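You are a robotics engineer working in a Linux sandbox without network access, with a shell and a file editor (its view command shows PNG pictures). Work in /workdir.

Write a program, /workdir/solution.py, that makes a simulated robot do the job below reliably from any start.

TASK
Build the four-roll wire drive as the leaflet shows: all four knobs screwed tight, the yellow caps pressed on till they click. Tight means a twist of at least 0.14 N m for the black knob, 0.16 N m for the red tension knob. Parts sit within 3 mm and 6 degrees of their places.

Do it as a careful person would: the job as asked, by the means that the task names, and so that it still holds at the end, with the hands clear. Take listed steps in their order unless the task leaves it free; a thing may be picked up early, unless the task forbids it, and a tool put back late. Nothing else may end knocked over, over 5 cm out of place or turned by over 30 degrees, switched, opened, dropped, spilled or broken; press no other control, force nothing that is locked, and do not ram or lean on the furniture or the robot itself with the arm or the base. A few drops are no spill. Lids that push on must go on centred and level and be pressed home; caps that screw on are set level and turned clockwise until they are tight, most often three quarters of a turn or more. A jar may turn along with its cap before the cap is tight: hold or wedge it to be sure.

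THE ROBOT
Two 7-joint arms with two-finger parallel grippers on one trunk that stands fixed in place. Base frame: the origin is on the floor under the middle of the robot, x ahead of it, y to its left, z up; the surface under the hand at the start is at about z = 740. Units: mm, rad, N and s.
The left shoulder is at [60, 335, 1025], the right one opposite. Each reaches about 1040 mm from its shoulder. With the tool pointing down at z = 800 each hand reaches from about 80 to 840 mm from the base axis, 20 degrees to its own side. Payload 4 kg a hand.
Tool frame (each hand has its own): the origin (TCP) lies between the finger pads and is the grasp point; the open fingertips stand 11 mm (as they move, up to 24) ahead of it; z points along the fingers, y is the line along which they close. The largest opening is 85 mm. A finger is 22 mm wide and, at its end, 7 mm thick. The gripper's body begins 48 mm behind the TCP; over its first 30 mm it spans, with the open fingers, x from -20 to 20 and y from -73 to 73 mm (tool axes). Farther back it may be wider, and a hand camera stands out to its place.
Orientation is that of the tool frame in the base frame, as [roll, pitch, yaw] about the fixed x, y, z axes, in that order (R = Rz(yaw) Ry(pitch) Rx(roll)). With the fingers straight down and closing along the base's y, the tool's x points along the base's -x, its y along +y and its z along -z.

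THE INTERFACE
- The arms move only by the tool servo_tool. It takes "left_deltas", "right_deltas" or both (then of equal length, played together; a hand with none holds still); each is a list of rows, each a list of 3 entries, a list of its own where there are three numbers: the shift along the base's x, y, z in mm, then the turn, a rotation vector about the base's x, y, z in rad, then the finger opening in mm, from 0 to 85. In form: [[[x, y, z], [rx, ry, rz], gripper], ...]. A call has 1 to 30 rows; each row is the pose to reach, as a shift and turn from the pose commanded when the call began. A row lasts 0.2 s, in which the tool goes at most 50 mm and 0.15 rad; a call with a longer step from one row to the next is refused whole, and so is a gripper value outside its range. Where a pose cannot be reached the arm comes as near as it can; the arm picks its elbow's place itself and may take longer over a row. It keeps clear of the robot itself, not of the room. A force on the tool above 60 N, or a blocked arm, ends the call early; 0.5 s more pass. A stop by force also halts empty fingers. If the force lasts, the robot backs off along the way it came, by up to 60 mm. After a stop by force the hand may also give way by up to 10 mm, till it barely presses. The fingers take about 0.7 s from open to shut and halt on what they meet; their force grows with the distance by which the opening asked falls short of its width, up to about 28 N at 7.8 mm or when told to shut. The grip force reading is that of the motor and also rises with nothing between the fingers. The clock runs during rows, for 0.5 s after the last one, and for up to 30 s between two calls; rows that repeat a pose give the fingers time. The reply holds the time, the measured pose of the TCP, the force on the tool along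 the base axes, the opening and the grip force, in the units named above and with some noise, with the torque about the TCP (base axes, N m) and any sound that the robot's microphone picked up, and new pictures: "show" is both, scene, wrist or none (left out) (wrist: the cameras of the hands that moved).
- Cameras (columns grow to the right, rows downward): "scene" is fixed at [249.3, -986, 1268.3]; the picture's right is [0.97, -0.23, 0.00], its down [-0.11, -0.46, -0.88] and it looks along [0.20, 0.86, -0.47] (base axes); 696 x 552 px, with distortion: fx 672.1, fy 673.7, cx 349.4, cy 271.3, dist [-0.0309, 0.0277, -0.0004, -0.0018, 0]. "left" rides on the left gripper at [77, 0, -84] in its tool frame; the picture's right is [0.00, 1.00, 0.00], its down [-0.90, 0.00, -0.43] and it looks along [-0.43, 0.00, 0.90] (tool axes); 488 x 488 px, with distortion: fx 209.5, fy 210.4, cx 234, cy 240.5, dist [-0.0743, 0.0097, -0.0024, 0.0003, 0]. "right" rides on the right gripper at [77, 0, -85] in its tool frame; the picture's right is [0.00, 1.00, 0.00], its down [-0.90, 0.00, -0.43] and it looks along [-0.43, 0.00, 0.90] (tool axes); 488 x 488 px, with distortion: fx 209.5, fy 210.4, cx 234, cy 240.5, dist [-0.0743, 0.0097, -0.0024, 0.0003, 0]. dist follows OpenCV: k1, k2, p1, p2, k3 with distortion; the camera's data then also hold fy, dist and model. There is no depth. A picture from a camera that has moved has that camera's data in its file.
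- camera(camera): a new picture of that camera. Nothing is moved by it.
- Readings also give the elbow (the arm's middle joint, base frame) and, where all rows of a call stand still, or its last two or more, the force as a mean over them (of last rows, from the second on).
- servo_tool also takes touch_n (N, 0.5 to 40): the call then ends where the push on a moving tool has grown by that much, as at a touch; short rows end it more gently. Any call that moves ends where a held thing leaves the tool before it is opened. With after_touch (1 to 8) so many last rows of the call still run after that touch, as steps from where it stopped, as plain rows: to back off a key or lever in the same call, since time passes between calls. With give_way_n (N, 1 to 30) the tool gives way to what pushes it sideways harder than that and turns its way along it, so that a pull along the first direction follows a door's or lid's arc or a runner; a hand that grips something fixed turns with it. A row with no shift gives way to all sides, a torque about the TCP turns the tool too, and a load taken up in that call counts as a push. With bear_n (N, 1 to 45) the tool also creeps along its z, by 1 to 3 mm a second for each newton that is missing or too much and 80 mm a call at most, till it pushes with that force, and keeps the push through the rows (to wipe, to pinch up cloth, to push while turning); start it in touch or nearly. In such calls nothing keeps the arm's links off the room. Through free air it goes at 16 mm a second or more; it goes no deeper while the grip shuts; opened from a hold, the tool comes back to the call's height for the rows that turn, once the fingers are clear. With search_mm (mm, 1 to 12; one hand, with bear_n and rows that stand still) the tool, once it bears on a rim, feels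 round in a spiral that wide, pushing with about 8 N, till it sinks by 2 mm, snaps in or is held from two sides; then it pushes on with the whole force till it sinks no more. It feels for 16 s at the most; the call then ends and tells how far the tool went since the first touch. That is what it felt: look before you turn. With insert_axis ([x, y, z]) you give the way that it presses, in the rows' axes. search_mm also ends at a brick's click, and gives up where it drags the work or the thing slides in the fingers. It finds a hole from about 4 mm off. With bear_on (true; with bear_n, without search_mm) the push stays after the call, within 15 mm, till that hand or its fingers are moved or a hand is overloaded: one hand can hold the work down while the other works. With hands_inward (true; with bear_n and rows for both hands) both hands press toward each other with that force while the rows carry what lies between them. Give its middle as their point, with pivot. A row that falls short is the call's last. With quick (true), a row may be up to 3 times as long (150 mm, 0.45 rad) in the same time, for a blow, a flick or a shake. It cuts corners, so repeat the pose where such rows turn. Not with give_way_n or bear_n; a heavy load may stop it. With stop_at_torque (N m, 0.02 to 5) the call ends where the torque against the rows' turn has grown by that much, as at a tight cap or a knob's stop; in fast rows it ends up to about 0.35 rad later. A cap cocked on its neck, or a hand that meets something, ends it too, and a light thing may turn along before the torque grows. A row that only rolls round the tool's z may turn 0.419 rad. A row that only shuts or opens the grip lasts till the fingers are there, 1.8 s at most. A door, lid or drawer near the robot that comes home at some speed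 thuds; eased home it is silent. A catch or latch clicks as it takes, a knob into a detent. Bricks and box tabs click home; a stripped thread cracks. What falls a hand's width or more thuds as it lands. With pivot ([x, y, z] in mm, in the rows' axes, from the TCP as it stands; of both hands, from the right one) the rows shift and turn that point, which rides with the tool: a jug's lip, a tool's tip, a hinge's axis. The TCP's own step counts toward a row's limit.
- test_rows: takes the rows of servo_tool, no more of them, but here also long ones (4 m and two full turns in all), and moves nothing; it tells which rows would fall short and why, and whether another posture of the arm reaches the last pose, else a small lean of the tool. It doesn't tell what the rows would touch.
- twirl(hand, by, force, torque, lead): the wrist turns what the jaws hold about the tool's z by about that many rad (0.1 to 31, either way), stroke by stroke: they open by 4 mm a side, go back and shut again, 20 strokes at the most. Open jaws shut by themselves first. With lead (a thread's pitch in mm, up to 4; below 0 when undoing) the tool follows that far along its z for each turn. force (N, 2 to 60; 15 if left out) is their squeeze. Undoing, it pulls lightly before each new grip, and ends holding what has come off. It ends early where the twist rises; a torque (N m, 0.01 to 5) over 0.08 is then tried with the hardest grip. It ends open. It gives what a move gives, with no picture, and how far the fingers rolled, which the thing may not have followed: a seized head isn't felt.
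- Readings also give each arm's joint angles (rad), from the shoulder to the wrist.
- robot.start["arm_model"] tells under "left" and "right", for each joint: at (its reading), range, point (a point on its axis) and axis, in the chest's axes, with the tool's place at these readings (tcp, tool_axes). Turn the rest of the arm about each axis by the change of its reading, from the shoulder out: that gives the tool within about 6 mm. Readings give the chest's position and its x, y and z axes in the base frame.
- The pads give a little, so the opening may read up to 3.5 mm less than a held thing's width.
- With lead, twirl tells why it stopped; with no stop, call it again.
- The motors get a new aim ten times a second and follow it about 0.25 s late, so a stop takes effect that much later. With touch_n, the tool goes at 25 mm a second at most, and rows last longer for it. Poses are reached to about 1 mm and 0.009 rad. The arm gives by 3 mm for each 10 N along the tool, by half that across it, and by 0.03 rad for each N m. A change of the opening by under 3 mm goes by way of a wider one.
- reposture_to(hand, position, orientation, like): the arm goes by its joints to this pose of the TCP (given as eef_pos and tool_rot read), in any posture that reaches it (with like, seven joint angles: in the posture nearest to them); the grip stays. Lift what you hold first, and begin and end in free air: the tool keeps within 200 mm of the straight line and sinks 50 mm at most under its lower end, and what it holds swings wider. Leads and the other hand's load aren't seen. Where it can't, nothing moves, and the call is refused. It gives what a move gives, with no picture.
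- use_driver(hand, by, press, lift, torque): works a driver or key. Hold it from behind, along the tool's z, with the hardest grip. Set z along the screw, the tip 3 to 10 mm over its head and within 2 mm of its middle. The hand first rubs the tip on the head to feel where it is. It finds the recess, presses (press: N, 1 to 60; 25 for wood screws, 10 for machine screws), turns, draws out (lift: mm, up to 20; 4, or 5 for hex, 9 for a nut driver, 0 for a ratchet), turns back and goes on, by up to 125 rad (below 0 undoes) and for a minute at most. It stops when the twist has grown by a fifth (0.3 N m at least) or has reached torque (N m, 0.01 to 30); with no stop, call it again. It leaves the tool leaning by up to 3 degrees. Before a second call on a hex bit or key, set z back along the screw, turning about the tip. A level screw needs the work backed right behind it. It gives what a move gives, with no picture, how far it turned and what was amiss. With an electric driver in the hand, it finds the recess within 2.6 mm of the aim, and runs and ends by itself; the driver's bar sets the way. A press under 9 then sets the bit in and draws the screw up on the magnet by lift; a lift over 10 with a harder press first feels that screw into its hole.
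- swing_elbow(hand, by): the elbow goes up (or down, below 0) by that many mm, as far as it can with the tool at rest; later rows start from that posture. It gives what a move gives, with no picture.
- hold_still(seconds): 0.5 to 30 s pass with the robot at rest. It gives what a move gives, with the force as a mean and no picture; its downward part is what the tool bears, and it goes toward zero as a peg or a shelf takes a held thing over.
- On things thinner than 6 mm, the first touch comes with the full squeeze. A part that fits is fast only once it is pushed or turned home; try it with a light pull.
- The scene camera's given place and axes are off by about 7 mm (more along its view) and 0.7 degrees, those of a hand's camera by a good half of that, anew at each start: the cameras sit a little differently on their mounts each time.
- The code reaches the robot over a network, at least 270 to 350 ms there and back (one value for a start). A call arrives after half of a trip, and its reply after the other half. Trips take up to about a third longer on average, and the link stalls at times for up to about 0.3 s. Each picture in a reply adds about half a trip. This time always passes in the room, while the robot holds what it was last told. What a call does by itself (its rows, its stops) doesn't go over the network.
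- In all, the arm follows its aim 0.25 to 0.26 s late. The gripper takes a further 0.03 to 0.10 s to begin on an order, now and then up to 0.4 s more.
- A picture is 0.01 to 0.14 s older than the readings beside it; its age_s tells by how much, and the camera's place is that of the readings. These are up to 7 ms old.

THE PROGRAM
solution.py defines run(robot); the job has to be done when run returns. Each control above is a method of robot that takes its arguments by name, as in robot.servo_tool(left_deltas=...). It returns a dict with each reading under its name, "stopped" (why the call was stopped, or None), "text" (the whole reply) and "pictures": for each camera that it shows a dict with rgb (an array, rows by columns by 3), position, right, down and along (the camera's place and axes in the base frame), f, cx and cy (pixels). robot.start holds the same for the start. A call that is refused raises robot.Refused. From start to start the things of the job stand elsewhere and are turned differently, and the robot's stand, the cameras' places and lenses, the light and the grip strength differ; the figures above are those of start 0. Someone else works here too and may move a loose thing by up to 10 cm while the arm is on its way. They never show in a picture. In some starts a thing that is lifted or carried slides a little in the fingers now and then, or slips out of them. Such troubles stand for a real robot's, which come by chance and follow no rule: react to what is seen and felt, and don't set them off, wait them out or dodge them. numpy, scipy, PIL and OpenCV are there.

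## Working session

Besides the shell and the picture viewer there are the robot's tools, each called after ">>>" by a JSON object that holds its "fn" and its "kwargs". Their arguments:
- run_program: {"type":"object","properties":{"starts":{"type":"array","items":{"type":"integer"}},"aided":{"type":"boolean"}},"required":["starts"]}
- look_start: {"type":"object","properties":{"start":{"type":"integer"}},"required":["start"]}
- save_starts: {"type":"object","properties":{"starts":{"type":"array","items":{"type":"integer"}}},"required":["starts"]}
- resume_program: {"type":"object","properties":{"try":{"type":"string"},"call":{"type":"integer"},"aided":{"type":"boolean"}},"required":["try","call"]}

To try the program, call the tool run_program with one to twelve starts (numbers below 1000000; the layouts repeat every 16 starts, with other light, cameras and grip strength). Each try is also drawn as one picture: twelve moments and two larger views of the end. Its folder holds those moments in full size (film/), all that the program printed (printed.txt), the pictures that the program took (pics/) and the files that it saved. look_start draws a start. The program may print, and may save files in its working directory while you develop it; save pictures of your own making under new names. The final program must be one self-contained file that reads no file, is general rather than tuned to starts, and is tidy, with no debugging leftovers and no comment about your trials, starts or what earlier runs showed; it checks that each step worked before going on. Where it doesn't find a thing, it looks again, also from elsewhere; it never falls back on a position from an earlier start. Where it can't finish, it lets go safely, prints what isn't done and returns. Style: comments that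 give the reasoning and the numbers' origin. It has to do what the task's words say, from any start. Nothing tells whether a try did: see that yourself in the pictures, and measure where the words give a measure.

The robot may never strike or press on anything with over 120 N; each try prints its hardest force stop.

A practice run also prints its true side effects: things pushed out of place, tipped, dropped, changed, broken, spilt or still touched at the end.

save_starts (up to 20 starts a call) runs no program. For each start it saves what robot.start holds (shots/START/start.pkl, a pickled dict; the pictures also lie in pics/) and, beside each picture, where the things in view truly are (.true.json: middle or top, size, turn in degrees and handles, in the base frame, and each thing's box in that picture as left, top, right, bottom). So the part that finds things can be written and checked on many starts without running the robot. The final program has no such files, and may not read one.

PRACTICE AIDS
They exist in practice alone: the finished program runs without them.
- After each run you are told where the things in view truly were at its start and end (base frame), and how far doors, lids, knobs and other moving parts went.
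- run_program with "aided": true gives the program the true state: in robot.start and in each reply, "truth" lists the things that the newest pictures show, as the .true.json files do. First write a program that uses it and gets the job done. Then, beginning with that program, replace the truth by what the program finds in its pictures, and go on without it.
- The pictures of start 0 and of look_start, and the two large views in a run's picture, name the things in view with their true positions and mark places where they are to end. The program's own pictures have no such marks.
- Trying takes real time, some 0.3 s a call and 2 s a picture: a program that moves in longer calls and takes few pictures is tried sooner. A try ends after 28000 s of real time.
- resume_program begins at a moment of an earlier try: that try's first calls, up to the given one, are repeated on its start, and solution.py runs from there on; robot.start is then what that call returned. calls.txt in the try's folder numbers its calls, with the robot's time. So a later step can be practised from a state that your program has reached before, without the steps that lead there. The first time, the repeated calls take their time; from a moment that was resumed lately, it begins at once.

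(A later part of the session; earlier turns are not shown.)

```bash
cd /workdir/dev; cat sm.py; cat hook.py; cat src/50_hand.py; grep -n -B6 -A3 "fell short" ../runs/016_start2027/log.txt | cut -c1-330 | head -80
```

```text
import sys,re,glob
for run in sys.argv[1:]:
  for d in sorted(glob.glob(f'/workdir/runs/{run}*')):
    print('==',d.split('/')[-1]); cur=''; last=''; cnt=0
    for l in open(d+'/log.txt'):
        l=re.sub(r' +',' ',l.rstrip().replace('[ ','[').replace('np.float64',''))
        if l.startswith(' ') and l.split()[0].isdigit(): last=' '.join(l.split()[:2])
        if l.startswith('====='): cur=' '.join(l.split('[')[0].split()[1:])
        m=re.search(r'd=\[(.*?)\]',l); off=m and max(abs(float(x)) for x in m.group(1).split())>2 and cur.split()[-1] in l
        w=l.split()[0] if l.split() else ''
        show=off or w in('SETBACK','PRESS','REFUSED','Traceback','STRAY','review','DROP','DROPS') or 'Error' in l or 'SLID' in l or 'heard' in l and 'snap' not in l or w=='left' and float(l.split()[1])>2.5 or w=='stock' and not l.endswith('18 []') or 'out of reach' in l or w=='placed' and (abs(float(l.split()[2]))>2 or float(l.split()[4])<0.33)
        if w=='twists': v=l.split('[')[1].strip(']').split(); print('  tw',len(v),*v[-3:],end='')
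        if w=='final' and '-f' in sys.argv: print(l.replace('(','').replace(')',''))
        if show and (cnt:=cnt+1)<25: print(' ',last.split('/')[0],cur,'|',l[:140])
    print('  END',last)


# ======================= development harness (not part of the solution)
import pickle as _pk, time as _time, traceback as _tb
_LOG = open('log.txt', 'w')
def log(*a):
    print(*a, file=_LOG, flush=True)
def note(tag, **k):
    _pk.dump(('note', tag, dict(k, pictures={})), PROXY._f); PROXY._f.flush()
def truth_near(p):
    T = [t for t in (PROXY.last.get('truth') or []) if 'centre' in t]
    if not T: return ''
    t = min(T, key=lambda t: norm(np.array(t['centre']) - p))
    if norm(np.array(t['centre']) - p) > 25: return ''
    return 'TRUE %s d=%s tilt %s yaw %s' % (t['name'].split()[-1], (np.array(t['centre']) - p).round(1), t.get('tilt'), t.get('yaw'))
np.set_printoptions(suppress=True, linewidth=200)
class _Proxy:
    def __init__(s, robot):
        s._r = robot; s.start = robot.start; s.Refused = robot.Refused; s._n = 0; s._t0 = _time.time()
        s._f = open('replies.pkl', 'wb'); s._known = set(robot.start); s._save('start', {}, robot.start)
    def _save(s, name, kw, r):
        q = dict(r)
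        q['pictures'] = {c: {k: v for k, v in p.items() if k != 'rgb'} | {'png': cv2.imencode('.png', p['rgb'], [cv2.IMWRITE_PNG_COMPRESSION, 1])[1]} for c, p in (r.get('pictures') or {}).items()}
        _pk.dump((name, kw, q), s._f); s._f.flush()
    def __getattr__(s, name):
        f = getattr(s._r, name)
        def call(**kw):
            try: r = f(**kw)
            except s.Refused as e:
                log('REFUSED', name, e); raise
            if r.get('clock', 0) > globals().get('LIMIT', 1500): raise TimeoutError('dev time limit')
            s._n += 1; s._save(name, kw, r); s.last = r if 'clock' in r else getattr(s, 'last', None)
            opts = {k: (len(v) if k.endswith('deltas') else v) for k, v in kw.items()}
            if 'left_eef_pos' not in r:
                log(' ', s._n, name, opts, r['text'][:300].replace('\n', ' | ')); return r
            extra = [l for l in r['text'].split('\n') if l.split(':')[0] not in s._known and 'allow a turn' not in l and 'mean force' not in l]
            for h in ('left', 'right'):
                if h + '_deltas' in kw or kw.get('hand') == h:
                    o = {k: v for k, v in opts.items() if not k.endswith('deltas') and k != 'hand'}
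                    log(' ', s._n, f"{r['clock']}s/{_time.time()-s._t0:.0f}", h[0].upper(), opts.get(h + '_deltas', name), o or '', r[h + '_eef_pos'], 'F', r.get(h + '_mean force', r[h + '_ft_force']), 'Tz', r[h + '_wrist_torque'][2], 'g', r[h + '_finger_gap'], r[h + '_finger_force'], 'j', [round(j, 1) for j in r[h + '_joint angles'][2:]], extra or '', r['stopped'] if r['stopped'] and not any(r['stopped'] in e for e in extra) else '')
            return r
        return call
_run = run
def run(robot):
    global PROXY
    PROXY = _Proxy(robot)
    try: _run(PROXY)
    except Exception:
        log(_tb.format_exc()); print(_tb.format_exc()[-600:])
    log('cpu', _time.process_time(), 'real', _time.time() - PROXY._t0)
# ----------------------------------------------------------------- the arms

UPPER_ARM, FOREARM, WRIST = 420.8, 314.3, 309.5     # from robot.start["arm_model"]
ROW_SHIFT, ROW_TURN, ROW_ROLL = 45, 0.14, 0.41      # just inside servo_tool's limits
MAX_ROWS = 30
MAX_ROLL = 2.7      # the last joint's range, less what the elbow's swing may use up


def tool_axes(heading, lean=(0, 0, 0)):
    """Fingers down with the camera toward the heading, then turned by lean."""
    return turn(lean) @ turn(EZ * heading) @ np.diag([1.0, -1, -1])


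def way_out(tool):
    """The direction nearest to upward in which the pads can slide off a part."""
    return unit(EZ - tool[2, 1] * tool[:3, 1])


def paced(way, stride=ROW_SHIFT):
    """A pose for each row along a way of (place, lean, heading); it starts and ends gently."""
    shifts, leans, rolls = (np.linalg.norm(part, axis=1)
                            for part in np.split(np.diff(way, axis=0), (3, 6), axis=1))
    rows = np.r_[0, np.cumsum(np.maximum(shifts / stride, (leans + rolls) / ROW_TURN))]
    count = int(np.ceil(rows[-1] + 1.5))
    steps = np.minimum(1, np.minimum(np.arange(1, count + 1) / 2, np.arange(count, 0, -1) / 3))
    times = np.cumsum(steps) / steps.sum() * rows[-1]
    stops = np.column_stack([np.interp(times, rows, column) for column in np.transpose(way)])
    return [pose_at(stop) for stop in stops]


def pose_at(stop):
    return pose_of(stop[:3], tool_axes(stop[6], stop[3:6]))


@dataclass
class Load:
    """A part in the fingers."""
    part: Part
    handle: Handle
    grip: np.ndarray    # the tool's pose in the part's frame


class Hand:
    """One arm with its gripper and camera."""

    def __init__(self, robot, name):
        self.robot, self.name, self.reply = robot, name, robot.start
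        self.side = 1 if name == "left" else -1
        self.shoulder = np.array([60, 332 * self.side, 1025.0])
        self.mount = np.eye(4)      # from the camera's given pose to its true one
        self.gain = np.ones(3)      # white balance
        self.palette = list(PALETTE)
        self.bias = np.zeros(3)     # from the TCP's reading to where the camera's place puts it
        self.opening = WIDE_OPEN
        self.load = None
        self.clicked = False
        self.aim = self.pose        # rows count from the pose commanded last
        self.view = View(robot.start["pictures"][name], self)

    def reading(self, key):
        return np.array(self.reply[f"{self.name}_{key}"], float)

    @property
    def pose(self):
        rot = Rotation.from_euler("xyz", self.reading("tool_rot")).as_matrix()
        return pose_of(self.reading("eef_pos") + self.bias, rot)

    @property
    def gap(self):
        return float(self.reading("finger_gap"))

    @property
    def roll(self):
        return self.stance(self.aim)[4]

    def stance(self, pose):
        """With the elbow up: the wrist's distance and bearing, and its three joints' angles."""
        wrist = apply(pose, -WRIST * EZ) - self.shoulder
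        reach, bearing = norm(wrist), np.arctan2(wrist[1], wrist[0])
        corner = (FOREARM ** 2 + reach ** 2 - UPPER_ARM ** 2) / (2 * FOREARM * reach)
        pitch = np.arccos(wrist[2] / reach) + np.arccos(np.clip(corner, -1, 1))
        rot = (turn(EZ * bearing) @ turn(EY * pitch)).T @ pose[:3, :3]
        return (reach, bearing, np.arctan2(rot[1, 2], rot[0, 2]), angle_between(rot[:, 2], EZ),
                np.arctan2(rot[2, 1], rot[2, 0]))

    def strain(self, pose):
        """0 for an easy pose, more near a limit of the arm or near the trunk, inf beyond."""
        reach, _, swivel, bend, roll = self.stance(pose)
        wrist, camera = apply(pose, [-WRIST * EZ, CAMERA[:3, 3]])
        spare = np.array([(reach - 275) / 40, (720 - reach) / 40, (1.7 - abs(swivel)) / 0.5,
                          (bend - 0.2) / 0.3, (1.98 - bend) / 0.25, (MAX_ROLL - abs(roll)) / 0.3,
                          (wrist[0] - 200) / 80, (camera[0] - 170) / 60])
        return np.inf if spare.min() < 0 else np.maximum(1 - spare, 0).sum()

    def span(self, start, end):
        """Two poses as (place, lean, heading), to turn the way which the last joint allows."""
        ends = []
        for pose in (start, end):
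            _, bearing, _, _, roll = self.stance(pose)
            lean = swing(-EZ, pose[:3, 2])
            heading = bearing + roll + wrap(yaw_of(lean.T @ pose[:3, :3]) - bearing - roll)
            ends.append(np.r_[pose[:3, 3], rotvec_of(lean), heading])
        change = wrap(ends[1][6] - ends[0][6])
        if abs(change) < 0.3 and norm((end - start)[:3, 3]) < 100:
            ends[1][6] = ends[0][6] + change
        return np.array(ends)

    def line(self, start, end, stride=ROW_SHIFT):
        return paced(self.span(start, end), stride)

    def rows(self, path):
        rows, spin = [], np.zeros(3)
        for pose in path:
            short = rotvec_of(pose[:3, :3] @ self.aim[:3, :3].T)
            long = short - 2 * np.pi * unit(short)
            spin = short if norm(short - spin) <= norm(long - spin) else long
            rows.append([(pose - self.aim)[:3, 3].tolist(), spin.tolist(), float(self.opening)])
        return {f"{self.name}_deltas": rows}

    def take(self, reply, aim):
        """Notes a reply, and keeps track of the pose that the robot is aiming at.

        A stop or a pose out of reach resets that aim. The arm follows it within
        about 1 mm and 0.009 rad, so whatever is off by more is an error of the aim.
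        """
        self.reply = reply
        self.clicked |= "snap" in reply["text"]
        if self.name in reply.get("pictures", ()):
            self.view = View(reply["pictures"][self.name], self)
            bias = self.view.tool[:3, 3] - self.reading("eef_pos")
            aim, self.bias = moved(aim, bias - self.bias), bias
        off = np.r_[(self.pose - aim)[:3, 3], rotvec_of(self.pose[:3, :3] @ aim[:3, :3].T)]
        play = np.repeat([1.2, 0.009], 3)
        if reply["stopped"]:
            play *= (np.abs(off) < 2 * play) * ("measured one" not in reply["stopped"])
        off -= np.clip(off, -play, play)
        self.aim = moved(aim, off[:3], turn(off[3:]))

    def follow(self, path, **options):
        return play({self: path}, **options)

    def move(self, goal, stride=ROW_SHIFT, **options):
        return self.follow(self.line(self.aim, goal, stride), **options)

    def lower(self, goal, push, stride=4):
        """Goes down to a goal, or till it pushes so hard (N). Gives the height that is left.

        A jolt can pass for a touch, so only a second touch at the same height counts.
        """
        left = (self.pose - goal)[2, 3]
        for _ in range(4):
            self.move(goal, stride, touch_n=push)
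            before, left = left, (self.pose - goal)[2, 3]
            if left < 2 or left > before - 1.5:
                break
        return left

    def let_go(self):
        """Opens the fingers, draws them off the part and takes a picture."""
        self.load, self.opening = None, min(self.gap + 8, WIDE_OPEN)
        away = moved(self.aim, way_out(self.aim) * 40)
        self.follow([self.aim] + self.line(self.aim, away, 25) + [away], show="wrist")

    def holds(self):
        """Whether its load is still between the pads, which give by 3.5 mm at most."""
        return self.load is not None and self.gap > self.load.handle.width - 4

    def measure_grip(self):
        """Updates the load's place in the fingers from the last picture. False if that fails.

        The pads fix it along the closing line. Its height is known from the grip,
        better than one picture can tell it, unless it has clearly slid since.
        """
        load, view = self.load, self.view
        kind, expected = load.part.kind, view.tool @ inverse(load.grip)
        spin = 0.01 if load.handle.headings else 0.3

        def seen(sink, tip, reaches):
            spread = (2, 0.2, sink, 0.005, tip, spin)
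            pose = fit(kind.solids, expected, [view], spread, reaches, view.tool[:3, :3])
            return judge(kind, pose, [view])

        firm, slid = seen(0.3, 0.03, (5, 3, 2, 2)), seen(3, 0.1, (9, 7, 5, 3, 2, 2))
        has_slid = any(apart(slid.pose, expected) > (2.5, 0.1)) and slid.edges > firm.edges + 0.08
        match = slid if has_slid else firm
        log('held', *[(np.r_[(view.tool[:3, :3].T @ (apply(m.pose, kind.middle) - apply(expected, kind.middle)))[::2], (view.tool[:3, :3].T @ rotvec_of(m.pose[:3, :3] @ expected[:3, :3].T))[1], m.edges]).round(2) for m in (firm, slid)], 'SLID' * int(has_slid), truth_near(apply(match.pose, kind.middle)))  # DEV
        note('held', kind=KINDS.index(kind), grip=load.grip, handle=kind.handles.index(load.handle))  # DEV
        if match.edges > 0.3:
            load.grip = inverse(match.pose) @ view.tool
        return match.edges > 0.3


def play(paths, show=None, **options):
    """Takes hands along their paths together. Gives the reason if that was stopped."""
    length = max(map(len, paths.values()))
    for start in range(0, length, MAX_ROWS):
        steps = range(start, min(start + MAX_ROWS, length))
        pieces = {hand: [path[min(step, len(path) - 1)] for step in steps]
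                  for hand, path in paths.items() if path}
        if show and steps.stop == length:
            options["show"] = show
        for hand, piece in pieces.items():
            options.update(hand.rows(piece))
        try:
            reply = hand.robot.servo_tool(**options)
        except hand.robot.Refused as refusal:
            raise Setback(f"a move was refused: {refusal}") from refusal
        for hand, piece in pieces.items():
            hand.take(reply, piece[-1])
        if reply["stopped"]:
            return reply["stopped"]
    return None


def check(stopped):
    if stopped:
        raise Setback(stopped.split(";")[0])


291-  145 599.7s/973 R 20 {'show': 'wrist'} [260.8, -599.8, 1000.1] F [0.06, 0.08, 0.04] Tz -0.01 g 48.0 0.1 j [-1.5, 1.9, 0.5, 1.3, 0.4]  
292-seen [497.8 213.5 756.2] 0.0 score 0.91 0.76 TRUE roll d=[ 0.2  0.5 -0.2] tilt 0 yaw -156.0
293-  146 603.2s/976 L 7 {'touch_n': 12} [498.2, 214.2, 774.7] F [-0.2, -0.1, 0.3] Tz 0.03 g 50.7 0.0 j [2.4, 1.8, 0.8, 0.8, -1.7]  
294-  147 604.5s/979 L 1  [498.2, 214.4, 774.8] F [-0.07, 0.28, 0.37] Tz 0.02 g 39.5 40.1 j [2.4, 1.8, 0.8, 0.8, -1.7]  
295-  148 607.5s/985 L 13 {'show': 'wrist'} [509.0, 40.7, 864.9] F [0.0, 0.3, -0.8] Tz -0.02 g 39.5 39.8 j [1.6, 1.5, 1.2, 1.5, -1.7] ['left hand out of reach, approached as far as the arm can: row 8 (row 8: joint 1 at its end (1 is at the shoulder); short by 19.0 mm and 0.052 rad)'] 
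296-  149 608.7s/989 L 4 {'show': 'wrist'} [510.3, 40.3, 864.7] F [-0.4, 0.3, -1.0] Tz -0.03 g 39.5 39.2 j [1.6, 1.5, 1.2, 1.5, -1.7] ['left hand out of reach, approached as far as the arm can: row 1 (row 1: joint 1 at its end (1 is at the shoulder); short by 21.0 mm and 0.052 rad)'] 
297:SETBACK the arm fell short
298-===== black pressure roll [514.5 -65.4 812.2]
299-  150 612.0s/994 L 11 {'show': 'wrist'} [496.8, 215.7, 795.9] F [-0.1, 0.4, -1.2] Tz 0.0 g 39.5 39.8 j [1.7, 1.8, 1.3, 1.3, -2.1]  
300-held [-0.56  0.05  0.01  0.55] [-1.24  1.23 -0.02  0.57]  TRUE roll d=[1.  1.5 0. ] tilt 0 yaw -155.0
--
321-  160 668.3s/1084 R 14 {'show': 'wrist'} [259.8, -599.8, 999.6] F [-0.22, 0.53, 0.27] Tz 0.0 g 84.9 0.1 j [-1.2, 1.9, 0.3, 1.2, 0.6]  
322-seen [496.8 214.2 756.2] 0.0 score 0.91 0.79 TRUE roll d=[ 0.2  0.8 -0.2] tilt 0 yaw -154.0
323-  161 671.9s/1087 L 7 {'touch_n': 12} [498.3, 214.4, 775.3] F [-0.3, 0.7, -0.1] Tz 0.04 g 51.1 0.1 j [1.9, 1.9, 1.2, 1.1, -1.5]  
324-  162 673.9s/1091 L 1  [498.2, 214.4, 775.3] F [-0.06, 0.1, 0.08] Tz 0.04 g 39.1 38.9 j [1.9, 1.9, 1.2, 1.1, -1.5]  
325-  163 676.7s/1097 L 13 {'show': 'wrist'} [509.5, 37.7, 867.7] F [0.3, -0.4, -1.3] Tz -0.03 g 39.1 39.4 j [1.6, 1.5, 1.2, 1.5, -1.5] ['left hand out of reach, approached as far as the arm can: row 8 (row 8: joint 1 at its end (1 is at the shoulder); short by 17.0 mm and 0.017 rad)'] 
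326-  164 678.0s/1100 L 4 {'show': 'wrist'} [511.1, 37.5, 868.7] F [-0.1, -0.8, -0.9] Tz 0.05 g 39.1 39.7 j [1.6, 1.5, 1.2, 1.5, -1.5] ['left hand out of reach, approached as far as the arm can: row 1 (row 1: joint 1 at its end (1 is at the shoulder); short by 19.0 mm and 0.017 rad)'] 
327:SETBACK the arm fell short
328-===== black pressure roll [514.5 -65.4 812.2]
329-  165 681.2s/1104 L 11 {'show': 'wrist'} [496.1, 216.7, 794.5] F [0.4, 0.2, -0.8] Tz 0.0 g 39.1 39.3 j [1.7, 1.9, 1.3, 1.4, -1.6]  
330-held [-0.12  0.04 -0.    0.58] [-0.77  1.05 -0.02  0.62]  TRUE roll d=[ 1.1  0.4 -0.1] tilt 0 yaw -153.0
--
349-  174 736.8s/1185 R 15 {'show': 'wrist'} [261.2, -598.6, 1000.9] F [0.27, 0.38, 0.03] Tz 0.0 g 84.9 0.1 j [-0.8, 1.9, 0.1, 1.1, 0.8]  
350-seen [496.1 214.5 756.2] 0.0 score 0.91 0.77 TRUE roll d=[ 0.9  0.5 -0.2] tilt 0 yaw -153.0
351-  175 740.4s/1188 L 7 {'touch_n': 12} [497.3, 215.3, 775.1] F [-0.3, 0.4, -0.3] Tz -0.03 g 51.2 0.1 j [1.7, 1.9, 1.3, 1.3, -0.5]  
352-  176 742.2s/1192 L 1  [497.3, 215.2, 775.2] F [0.23, -0.02, -0.05] Tz 0.02 g 39.2 39.6 j [1.7, 1.9, 1.3, 1.3, -0.5]  
353-  177 744.8s/1198 L 13 {'show': 'wrist'} [507.0, 37.7, 868.3] F [0.0, -0.3, -1.0] Tz 0.03 g 39.2 39.9 j [1.6, 1.5, 1.2, 1.5, -1.1] ['left hand out of reach, approached as far as the arm can: row 8 (row 8: joint 1 at its end (1 is at the shoulder); short by 15.0 mm and 0.035 rad)'] 
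354-  178 746.0s/1200 L 4 {'show': 'wrist'} [508.6, 37.9, 868.4] F [-0.5, 0.2, -2.1] Tz -0.03 g 39.2 39.6 j [1.6, 1.5, 1.2, 1.5, -1.1] ['left hand out of reach, approached as far as the arm can: row 1 (row 1: joint 1 at its end (1 is at the shoulder); short by 20.0 mm and 0.052 rad)'] 
355:SETBACK the arm fell short
356-===== black pressure roll [514.5 -65.4 812.2]
357-  179 749.6s/1205 L 11 {'show': 'wrist'} [496.7, 215.8, 793.5] F [-0.5, 0.0, -1.6] Tz 0.01 g 39.2 40.1 j [1.6, 1.9, 1.4, 1.5, -0.5]  
358-held [-0.53  0.06  0.01  0.59] [-0.43  2.61 -0.32  0.47]  TRUE roll d=[ 0.3  0.3 -0.5] tilt 0 yaw -154.0
--
377-  188 803.8s/1284 R 15 {'show': 'wrist'} [259.9, -599.9, 998.8] F [0.25, -0.22, 0.03] Tz 0.0 g 84.9 0.2 j [-0.5, 1.9, 0.1, 1.1, 0.9]  
378-seen [496.9 214.3 756.2] 0.0 score 0.90 0.78 TRUE roll d=[ 0.1  0.7 -0.2] tilt 0 yaw -153.0
379-  189 807.4s/1287 L 7 {'touch_n': 12} [497.1, 214.4, 773.2] F [-0.2, 0.7, 0.0] Tz 0.0 g 51.0 0.0 j [1.8, 1.9, 1.3, 1.3, -1.0]  
380-  190 808.9s/1290 L 1  [497.1, 214.5, 773.5] F [-0.02, -0.1, -0.03] Tz 0.0 g 38.6 39.6 j [1.8, 1.9, 1.3, 1.3, -1.0]  
381-  191 811.8s/1297 L 13 {'show': 'wrist'} [509.5, 38.2, 866.6] F [0.5, -0.6, -1.9] Tz 0.01 g 38.6 39.4 j [1.6, 1.5, 1.3, 1.6, -1.3] ['left hand out of reach, approached as far as the arm can: row 8 (row 8: joint 1 at its end (1 is at the shoulder); short by 16.0 mm and 0.017 rad)'] 
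382-  192 813.0s/1299 L 4 {'show': 'wrist'} [510.7, 37.7, 867.0] F [0.6, -0.1, -1.0] Tz -0.01 g 38.6 39.7 j [1.6, 1.5, 1.3, 1.6, -1.3] ['left hand out of reach, approached as far as the arm can: row 1 (row 1: joint 1 at its end (1 is at the shoulder); short by 20.0 mm and 0.017 rad)'] 
383:SETBACK the arm fell short
384-===== black pressure roll [514.5 -65.4 812.2]
385-  193 816.3s/1304 L 11 {'show': 'wrist'} [496.0, 217.8, 794.1] F [-0.5, -0.6, -1.4] Tz 0.0 g 38.6 39.6 j [1.6, 1.9, 1.4, 1.5, -1.1]  
386-  194 817.8s/1307 L 2 {'show': 'wrist'} [496.1, 215.4, 794.8] F [-1.1, 0.1, -1.3] Tz -0.01 g 38.6 39.9 j [1.6, 1.9, 1.4, 1.5, -1.1]  
--
406-  203 868.1s/1371 R 18 {'show': 'wrist'} [259.1, -598.8, 1000.1] F [-0.25, 0.14, 0.15] Tz -0.02 g 84.9 0.0 j [-0.3, 1.9, 0.0, 1.1, 0.9]  
407-seen [496.1 214.5 756.2] 0.0 score 0.90 0.75 TRUE roll d=[ 0.9  0.5 -0.2] tilt 0 yaw -152.0
408-  204 871.6s/1374 L 7 {'touch_n': 12} [496.2, 216.0, 775.6] F [-0.1, 0.3, 0.5] Tz 0.01 g 51.4 0.0 j [1.6, 1.9, 1.4, 1.4, -0.0]  
409-  205 873.1s/1378 L 1  [496.3, 216.1, 776.0] F [-0.31, -0.04, 0.26] Tz 0.02 g 38.9 39.8 j [1.6, 1.9, 1.4, 1.4, -0.0]  
410-  206 875.9s/1385 L 16 {'show': 'wrist'} [508.7, 34.8, 869.7] F [0.7, 0.4, -1.0] Tz -0.02 g 38.9 40.1 j [1.7, 1.5, 1.2, 1.5, -0.9] ['left hand out of reach, approached as far as the arm can: row 10 (row 10: joint 1 at its end (1 is at the shoulder); short by 11.0 mm and 0.052 rad)'] 
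411-  207 877.2s/1387 L 5 {'show': 'wrist'} [508.3, 35.9, 869.8] F [-0.1, -0.5, -1.2] Tz -0.02 g 38.9 39.5 j [1.6, 1.5, 1.2, 1.5, -0.9] ['left hand out of reach, approached as far as the arm can: row 1 (row 1: joint 1 at its end (1 is at the shoulder); short by 14.0 mm and 0.052 rad)'] 
412:SETBACK the arm fell short
413-===== black pressure roll [514.5 -65.4 812.2]
414-  208 880.9s/1393 L 13 {'show': 'wrist'} [495.4, 216.6, 796.0] F [0.7, -0.1, -1.2] Tz 0.0 g 38.9 39.7 j [1.6, 1.9, 1.4, 1.5, -0.0]  
415-held [-0.85  0.05  0.01  0.55] [-1.15  2.85 -0.33  0.47]  TRUE roll d=[ 0.3 -0.1  0.1] tilt 0 yaw -152.0
--
434-  217 930.6s/1455 R 18 {'show': 'wrist'} [259.4, -599.7, 998.6] F [-0.22, -0.19, -0.01] Tz 0.01 g 84.9 0.0 j [-0.0, 1.9, -0.0, 1.1, 1.0]  
435-seen [496.  214.4 756.2] 0.0 score 0.90 0.75 TRUE roll d=[ 0.   0.6 -0.2] tilt 0 yaw -151.0
436-  218 934.1s/1457 L 7 {'touch_n': 12} [495.9, 216.1, 774.8] F [1.0, 0.4, 0.5] Tz -0.02 g 51.2 0.0 j [2.2, 1.9, 1.0, 0.9, -2.4]  
437-  219 935.6s/1460 L 1  [495.6, 215.8, 775.2] F [-0.18, 0.12, 0.3] Tz -0.03 g 38.6 39.5 j [2.2, 1.9, 1.0, 0.9, -2.4]  
438-  220 938.8s/1466 L 16 {'show': 'wrist'} [507.4, 39.5, 867.7] F [-0.1, 0.1, -1.6] Tz 0.03 g 38.6 39.6 j [1.6, 1.5, 1.2, 1.6, -1.9] ['left hand out of reach, approached as far as the arm can: row 10 (row 10: joint 1 at its end (1 is at the shoulder); short by 15.0 mm and 0.07 rad)'] 
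439-  221 940.1s/1469 L 5 {'show': 'wrist'} [508.6, 39.1, 868.2] F [0.2, 0.8, -0.7] Tz 0.0 g 38.6 40.0 j [1.6, 1.5, 1.3, 1.6, -1.9] ['left hand out of reach, approached as far as the arm can: row 1 (row 1: joint 1 at its end (1 is at the shoulder); short by 14.0 mm and 0.07 rad)'] 
440:SETBACK the arm fell short
441-===== black pressure roll [514.5 -65.4 812.2]
442-  222 943.8s/1475 L 13 {'show': 'wrist'} [496.0, 216.6, 794.6] F [-0.5, 0.1, -1.1] Tz -0.01 g 38.6 40.1 j [1.6, 1.9, 1.3, 1.4, -2.6]  
443-held [-0.95  0.04  0.02  0.53] [-0.82  2.48 -0.35  0.44]  TRUE roll d=[ 0.5  0.4 -0.3] tilt 0 yaw -151.0
--
465-seen [494.4 216.8 756.2] 0.0 score 0.91 0.81 TRUE roll d=[ 0.6  0.2 -0.2] tilt 0 yaw -150.0
466-  233 1000.3s/1544 L 4  [494.2, 217.6, 825.5] F [0.1, -0.3, -0.5] Tz -0.01 g 51.1 0.1 j [1.4, 1.8, 1.4, 1.7, 1.0]  
467-  234 1003.3s/1546 L 7 {'touch_n': 12} [493.4, 218.7, 775.7] F [0.1, 0.1, 0.2] Tz -0.04 g 51.1 0.1 j [1.5, 1.9, 1.5, 1.6, 1.0]  
468-  235 1004.7s/1549 L 1  [493.6, 218.4, 776.2] F [-0.09, -0.22, 0.35] Tz 0.02 g 38.7 39.7 j [1.5, 1.9, 1.5, 1.6, 1.0]  
469-  236 1007.5s/1555 L 13 {'show': 'wrist'} [506.4, 40.5, 868.7] F [0.0, 0.7, -1.1] Tz 0.02 g 38.7 39.8 j [1.6, 1.5, 1.2, 1.6, 1.4] ['left hand out of reach, approached as far as the arm can: row 8 (row 8: joint 1 at its end (1 is at the shoulder); short by 19.0 mm and 0.052 rad)'] 
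470-  237 1008.7s/1557 L 4 {'show': 'wrist'} [506.8, 40.1, 867.9] F [-0.3, 0.7, -1.1] Tz -0.01 g 38.7 39.2 j [1.6, 1.5, 1.2, 1.6, 1.4] ['left hand out of reach, approached as far as the arm can: row 1 (row 1: joint 1 at its end (1 is at the shoulder); short by 19.0 mm and 0.052 rad)'] 
471:SETBACK the arm fell short
472-  238 1012.0s/1561 L 11 {'show': 'wrist'} [493.6, 218.5, 794.3] F [0.8, -0.1, -1.4] Tz 0.0 g 38.7 39.9 j [1.7, 1.9, 1.3, 1.4, 1.0]  
473-held [-0.23  0.12  0.02  0.52] [-1.45  2.11 -0.02  0.6 ] SLID TRUE roll d=[-0.4  0.   1.6] tilt 1 yaw -150.0
474-  239 1014.3s/1563 L 6 {'touch_n': 5} [492.9, 218.0, 776.8] F [0.0, 0.1, -1.0] Tz 0.0 g 38.7 39.5 j [1.7, 1.9, 1.3, 1.4, 1.1]  
```

```bash
cd /workdir/dev; cat src/70_plan.py src/30_gripper.py
```

```text
# ----------------------------------------------------------------- planning

HOVER = 50              # over a grip, for the last look: the fingers then clear the tallest part
TURNS = np.arange(24) * np.pi / 12
RIGHTING = np.radians([-60, 30])    # leans a quarter turn apart that keep the camera off the bench
WOUND_UP = 2.45         # the last joint's angle when a knob is set on, so that it can turn far

# Costs count in rows of motion; an easy move takes about 50.
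REGRIP = 80             # for setting a part down and gripping it again
RETRY = 100             # for a grip that has been tried
POOR = 200              # from here on, roundabout ways are worth planning

# Ways to find room for the fingers: cost, spare opening, margin round them, and shift aside.
SQUEEZES = [(0, 12, 6, 0), (10, 10, 2, 0), (20, 10, 2, 4), (20, 10, 2, -4),
            (25, 6, 2, 0), (40, 6, 2, 8), (40, 6, 2, -8)]


@dataclass(order=True)
class Move:
    """A way to grip a part, and where to take it."""
    cost: float
    hand: Hand = field(compare=False)
    load: Load = field(compare=False)
    grasp: np.ndarray = field(compare=False)    # the tool's pose when it grips
    opening: float = field(compare=False)
    release: np.ndarray = field(compare=False, default=None)    # and when it lets go
    direct: bool = field(compare=False, default=False)          # that is at the seat

    @property
    def hover(self):
        return moved(self.grasp, way_out(self.grasp) * HOVER)

    @property
    def target(self):
        """The part's pose when it is let go."""
        return self.release @ inverse(self.load.grip)

    def repeats(self, other):
        return self.hand is other.hand and all(apart(self.grasp, other.grasp) < (10, 0.4))


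def grip_on(handle, heading, lean):
    """The tool's pose in a part's frame, leaned about the line along which the pads close."""
    rot = turn(EZ * heading) @ tool_axes(0, EY * lean)
    tip = np.r_[handle.at, np.mean(handle.band)] + rot[:, 2] * np.ptp(handle.band) / 2
    tip[2] = max(tip[2], handle.floor + 2 + PAD_WIDTH / 2 * abs(np.sin(lean)))
    return pose_of(tip - rot[:, 2] * fingertip(handle.width), rot)


def overlap(handle, grip):
    """Along how many mm the pads touch a handle."""
    x, _, z = apply(inverse(grip), lattice(*np.c_[handle.at,], np.arange(*handle.band, 0.5))).T
    return 0.5 * np.sum((np.abs(x) < PAD_WIDTH / 2) & (z < fingertip(handle.width)))


class Planner:
    """Finds grips, places and ways among what stands on the bench, one part aside."""

    def __init__(self, bench, aside=None):
        self.bench, self.widened = bench, {}
        self.heights = bench.heights(set(bench.loose + bench.fitted) - {aside})

    def lift(self, pose, points, margin):
        """How far points at a pose must rise to clear all that is within margin of them."""
        if margin not in self.widened:
            shape = cv2.getStructuringElement(cv2.MORPH_ELLIPSE, (2 * margin // CELL + 1,) * 2)
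            self.widened[margin] = cv2.dilate(np.float32(self.heights), shape)
        local = apply(self.bench.to_plate @ pose, points)
        return (self.widened[margin][cells(local)] - local[:, 2]).max()

    def route(self, hand, goal):
        """Poses that go straight up, over everything and straight down to the goal."""
        points = hand_points(round(max(hand.opening, hand.gap)))
        if hand.load:
            points = np.vstack([points, apply(inverse(hand.load.grip), hand.load.part.kind.points)])
        ends = hand.span(hand.aim, goal)
        way = np.linspace(*ends, 40)
        # A part may have been moved since it was seen, so allow for the tallest anywhere.
        floor = self.bench.plate[2, 3] - BOARD_DROP + HOVER
        for stop in way:
            pose = pose_at(stop)
            wrist = apply(pose, -WRIST * EZ) - hand.shoulder    # the elbow folds to 275 mm at most
            folded = np.sqrt(280 ** 2 - norm(wrist[:2]) ** 2) - wrist[2] if norm(wrist) < 280 else 0
            stop[2] += max(0, folded, self.lift(pose, points, 20) + 12,
                           floor - apply(pose, points)[:, 2].min())
        for _ in range(500):    # like a string pulled taut over the obstacles
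            way[1:-1, 2] = np.maximum(way[1:-1, 2], (way[:-2, 2] + way[2:, 2]) / 2)
        rise, fall = (paced(leg, 35) if abs(leg[1][2] - leg[0][2]) > 8 else [pose_at(leg[1])]
                      for leg in ([ends[0], way[0]], [way[-1], ends[1]]))
        return rise + paced(way) + fall

    def room(self, pose, handle, tool):
        """The best way to make room for the fingers near a tool pose: (cost, grasp, opening).

        They may open less, pass closer, stand to one side or stay higher up.
        """
        best, out = (np.inf, tool, 0), way_out(tool)
        for cost, spare, margin, aside in SQUEEZES:
            opening = round(handle.width + spare)
            points = np.vstack([hand_points(opening), hand_points(round(handle.width))])
            grasp = tool @ pose_of(EX * aside)
            lift = 2 + max(self.lift(moved(grasp, out * way), points, margin)
                           for way in (0, HOVER / 2, HOVER))
            grasp = moved(grasp, out * max(lift, 0) / out[2])
            touching = overlap(handle, inverse(pose) @ grasp)
            if touching >= 4:
                best = min(best, (cost + 300 / touching, grasp, opening), key=first)
            if lift <= 0:
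                break
        return best

    def grips(self, part, hands, leans):
        """The moves, as yet without a place to go, that grip a part where it lies."""
        kind, poses, found = part.kind, [part.pose], []
        if kind.two_sided and tilt_of(part.pose) > 1:
            poses.append(part.pose @ pose_of(2 * kind.middle, turn(EY * np.pi)))
        for pose, (rank, handle), lean in itertools.product(poses, enumerate(kind.handles), leans):
            x, y, _ = pose[:3, :3].T @ (EZ if 0.05 < tilt_of(pose) < np.pi - 0.05 else EX)
            for heading in handle.headings or np.arctan2(y, x) + TURNS:
                tool = pose @ grip_on(handle, heading, lean)
                slant = 0.7 if handle.headings else 0.2     # of the closing line, at most
                if tool[2, 2] > -0.45 or lean and abs(tool[2, 1]) > slant:
                    continue
                risk, grasp, opening = self.room(pose, handle, tool)
                for hand in hands:
                    cost = risk + 25 * rank + 20 * (hand.strain(grasp) + 1 + grasp[2, 2])
                    if cost < np.inf:
                        cost += rows_between(hand, hand.aim, grasp)
                        load = Load(part, handle, inverse(pose) @ grasp)
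                        found.append(Move(cost, hand, load, grasp, opening))
        return sorted(found)

    def direct(self, grips, seat):
        """The moves that take a part straight to its seat."""
        for move in grips:
            hand, kind, grip = move.hand, move.load.part.kind, move.load.grip
            x, y, _ = seat[:3, 3] - hand.shoulder
            wound_up = np.arctan2(y, x) + WOUND_UP - yaw_of(seat)
            for heading in kind.headings or (wound_up,):
                spin = heading + yaw_of(self.bench.plate) - yaw_of(seat @ grip)
                if kind.period:
                    if abs(wrap(spin, kind.period)) > 0.15:
                        continue
                    spin -= wrap(spin, kind.period)
                release = moved(seat, rot=turn(EZ * spin)) @ grip
                cost = 20 * hand.strain(moved(release, EZ * HOVER)) + 20 * hand.strain(release)
                if cost < np.inf:
                    cost += move.cost + rows_between(hand, move.grasp, release)
                    yield replace(move, cost=cost, release=release, direct=True)

    def spots(self, kind, near):
        """Free places on the board for a part, nearest first."""
        free = ndimage.distance_transform_edt(self.heights == -BOARD_DROP) * CELL
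        needed = np.linalg.norm(kind.points - kind.middle, axis=1).max() + 8
        places, free = GRID[::15, ::15].reshape(-1, 2), free[::15, ::15].ravel()
        places = apply(self.bench.plate, np.c_[places, np.full(len(places), -BOARD_DROP)])
        costs = np.linalg.norm(places - near, axis=1) - 8 * np.minimum(free - needed, 30)
        return [places[i] for i in np.argsort(costs) if free[i] >= needed]

    def releases(self, move, spot, tilts):
        """The moves that set a gripped part down on a spot, tilted about the closing line."""
        hand, kind, grip = move.hand, move.load.part.kind, move.load.grip
        x, y, _ = grip[:3, 1]
        found = []
        for tilt, yaw in itertools.product(tilts, TURNS[::2]):
            rot = turn(EZ * yaw) @ turn(EY * tilt) @ turn(EZ * np.arctan2(x, y))
            foot = EZ * (kind.points @ rot[2]).min() + rot @ kind.middle * (1, 1, 0)
            release = pose_of(spot - foot, rot) @ grip
            strain = hand.strain(release) if release[2, 2] < -0.35 else np.inf
            if strain < np.inf:
                fall = max(0, self.lift(release, hand_points(move.opening), 8) + 1)
                if fall < (6 if tilt else 2):       # what is laid down cannot topple
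                    cost = move.cost + rows_between(hand, move.grasp, release)
                    cost += 20 * (strain + 1 + release[2, 2])
                    found.append(replace(move, cost=cost, release=moved(release, EZ * fall)))
        return sorted(found)

    def layings(self, grips, spots, hands):
        """The moves that lay a part on its side so that the next one can stand it up."""
        for spot, move in itertools.product(spots, grips):
            for found in self.releases(move, spot, (QUARTER, -QUARTER)):
                laid = Part(move.load.part.kind, found.release @ inverse(move.load.grip))
                for onward in self.grips(laid, hands, RIGHTING)[:1]:
                    yield replace(found, cost=found.cost + onward.cost + REGRIP)

    def plan(self, part, seat, hands, failed):
        """The next move for a part: to its seat, else upright to a spot from which that works.

        A part that stands on its head is laid on its side first, since the hand
        cannot lean by much more than 60 degrees over the bench.
        """
        def untried(grips):
            return sorted(replace(move, cost=move.cost + RETRY * sum(map(move.repeats, failed)))
                          for move in grips)

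        def serves(spot):
            return any(max(hand.strain(pose_of(place + EZ * 60, tool_axes(0)))
                           for place in (spot - EZ * 40, seat[:3, 3])) < 0.8 for hand in hands)

        best = min(self.direct(untried(self.grips(part, hands, TURNS[:1])), seat), default=None)
        if best and best.cost < POOR:
            return best
        grips = untried(self.grips(part, hands, TURNS))
        spots = self.spots(part.kind, (part.middle + seat[:3, 3]) / 2)
        options = [replace(best, cost=best.cost - REGRIP)] if best else []
        standing = [move for move in grips if move.load.grip[2, 2] < -0.35][:8]
        options += itertools.islice((found for spot in filter(serves, spots) for move in standing
                                     for found in self.releases(move, spot, (0,))[:1]), 16)
        if not options or min(options).cost > POOR:
            slanted = [move for move in grips if abs(move.load.grip[2, 2]) < 0.9][:40]
            options += itertools.islice(self.layings(slanted, spots, hands), 24)
        if options:
            return min(options)
        raise Setback("there is no room to grip it")


def rows_between(hand, start, end):
    change = np.abs(np.diff(hand.span(start, end), axis=0))[0]
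    return max(norm(change[:3]) / ROW_SHIFT, (norm(change[3:6]) + change[6]) / ROW_TURN)


# -------------------------------------------------------------- the gripper
# Its shape in the tool frame, after the task's figures and the pictures.

WIDE_OPEN, PAD_WIDTH = 85, 22
CAMERA = pose_of((76.85, 0, -84.35), turn(-0.4436 * EY) @ turn(np.pi / 2 * EZ))


def fingertip(gap):
    """How far the fingertips stand ahead of the TCP: they ride on 57.5 mm links."""
    return np.sqrt(57.5 ** 2 - (gap / 2 - 5.5) ** 2) - 33


@lru_cache(maxsize=None)
def finger_pieces(gap):
    """Points on the convex pieces of both fingers and of the palm."""
    pad = lattice(np.linspace(-11, 11, 7), (0, 4, 8), (0, 5, 10, 19, 28, 37))
    knuckle = [(x, y, z) for x in (-14, 0, 14)
               for y, z in ((6, 22), (12, 22), (17, 29), (22, 36), (31, 48), (31, 60), (6, 48))]
    links = [(x, y, z) for x in (-20, 0, 20)
             for y, z in ((1, 40), (13, 39), (24, 60), (24, 75), (-1, 48))]
    pieces = [(np.array(piece) * (1, 1, -1) + (0, gap / 2, fingertip(gap))) * (1, side, 1)
              for piece in (pad, knuckle, links) for side in (1, -1)]
    return pieces + [lattice((-30, 0, 30), (-40, -20, 0, 20, 40), (-48, -75))]


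@lru_cache(maxsize=None)
def hand_points(gap):
    """Points all over the hand, with its camera and the wrist, to test for room."""
    wrist = [np.c_[46 * circle(12), np.full(12, z)] for z in (-90, -140, -200, -260, -320)]
    camera = lattice((60, 85, 112), (-26, 0, 26), (-68, -115))
    bulge = lattice((85,), (-45, 0, 45), (-130, -170))
    box = lattice((-64,), (-20, 0, 20), (-72, -105, -135))      # opposite the camera
    return np.vstack([*finger_pieces(gap), *wrist, camera, bulge, box])
```

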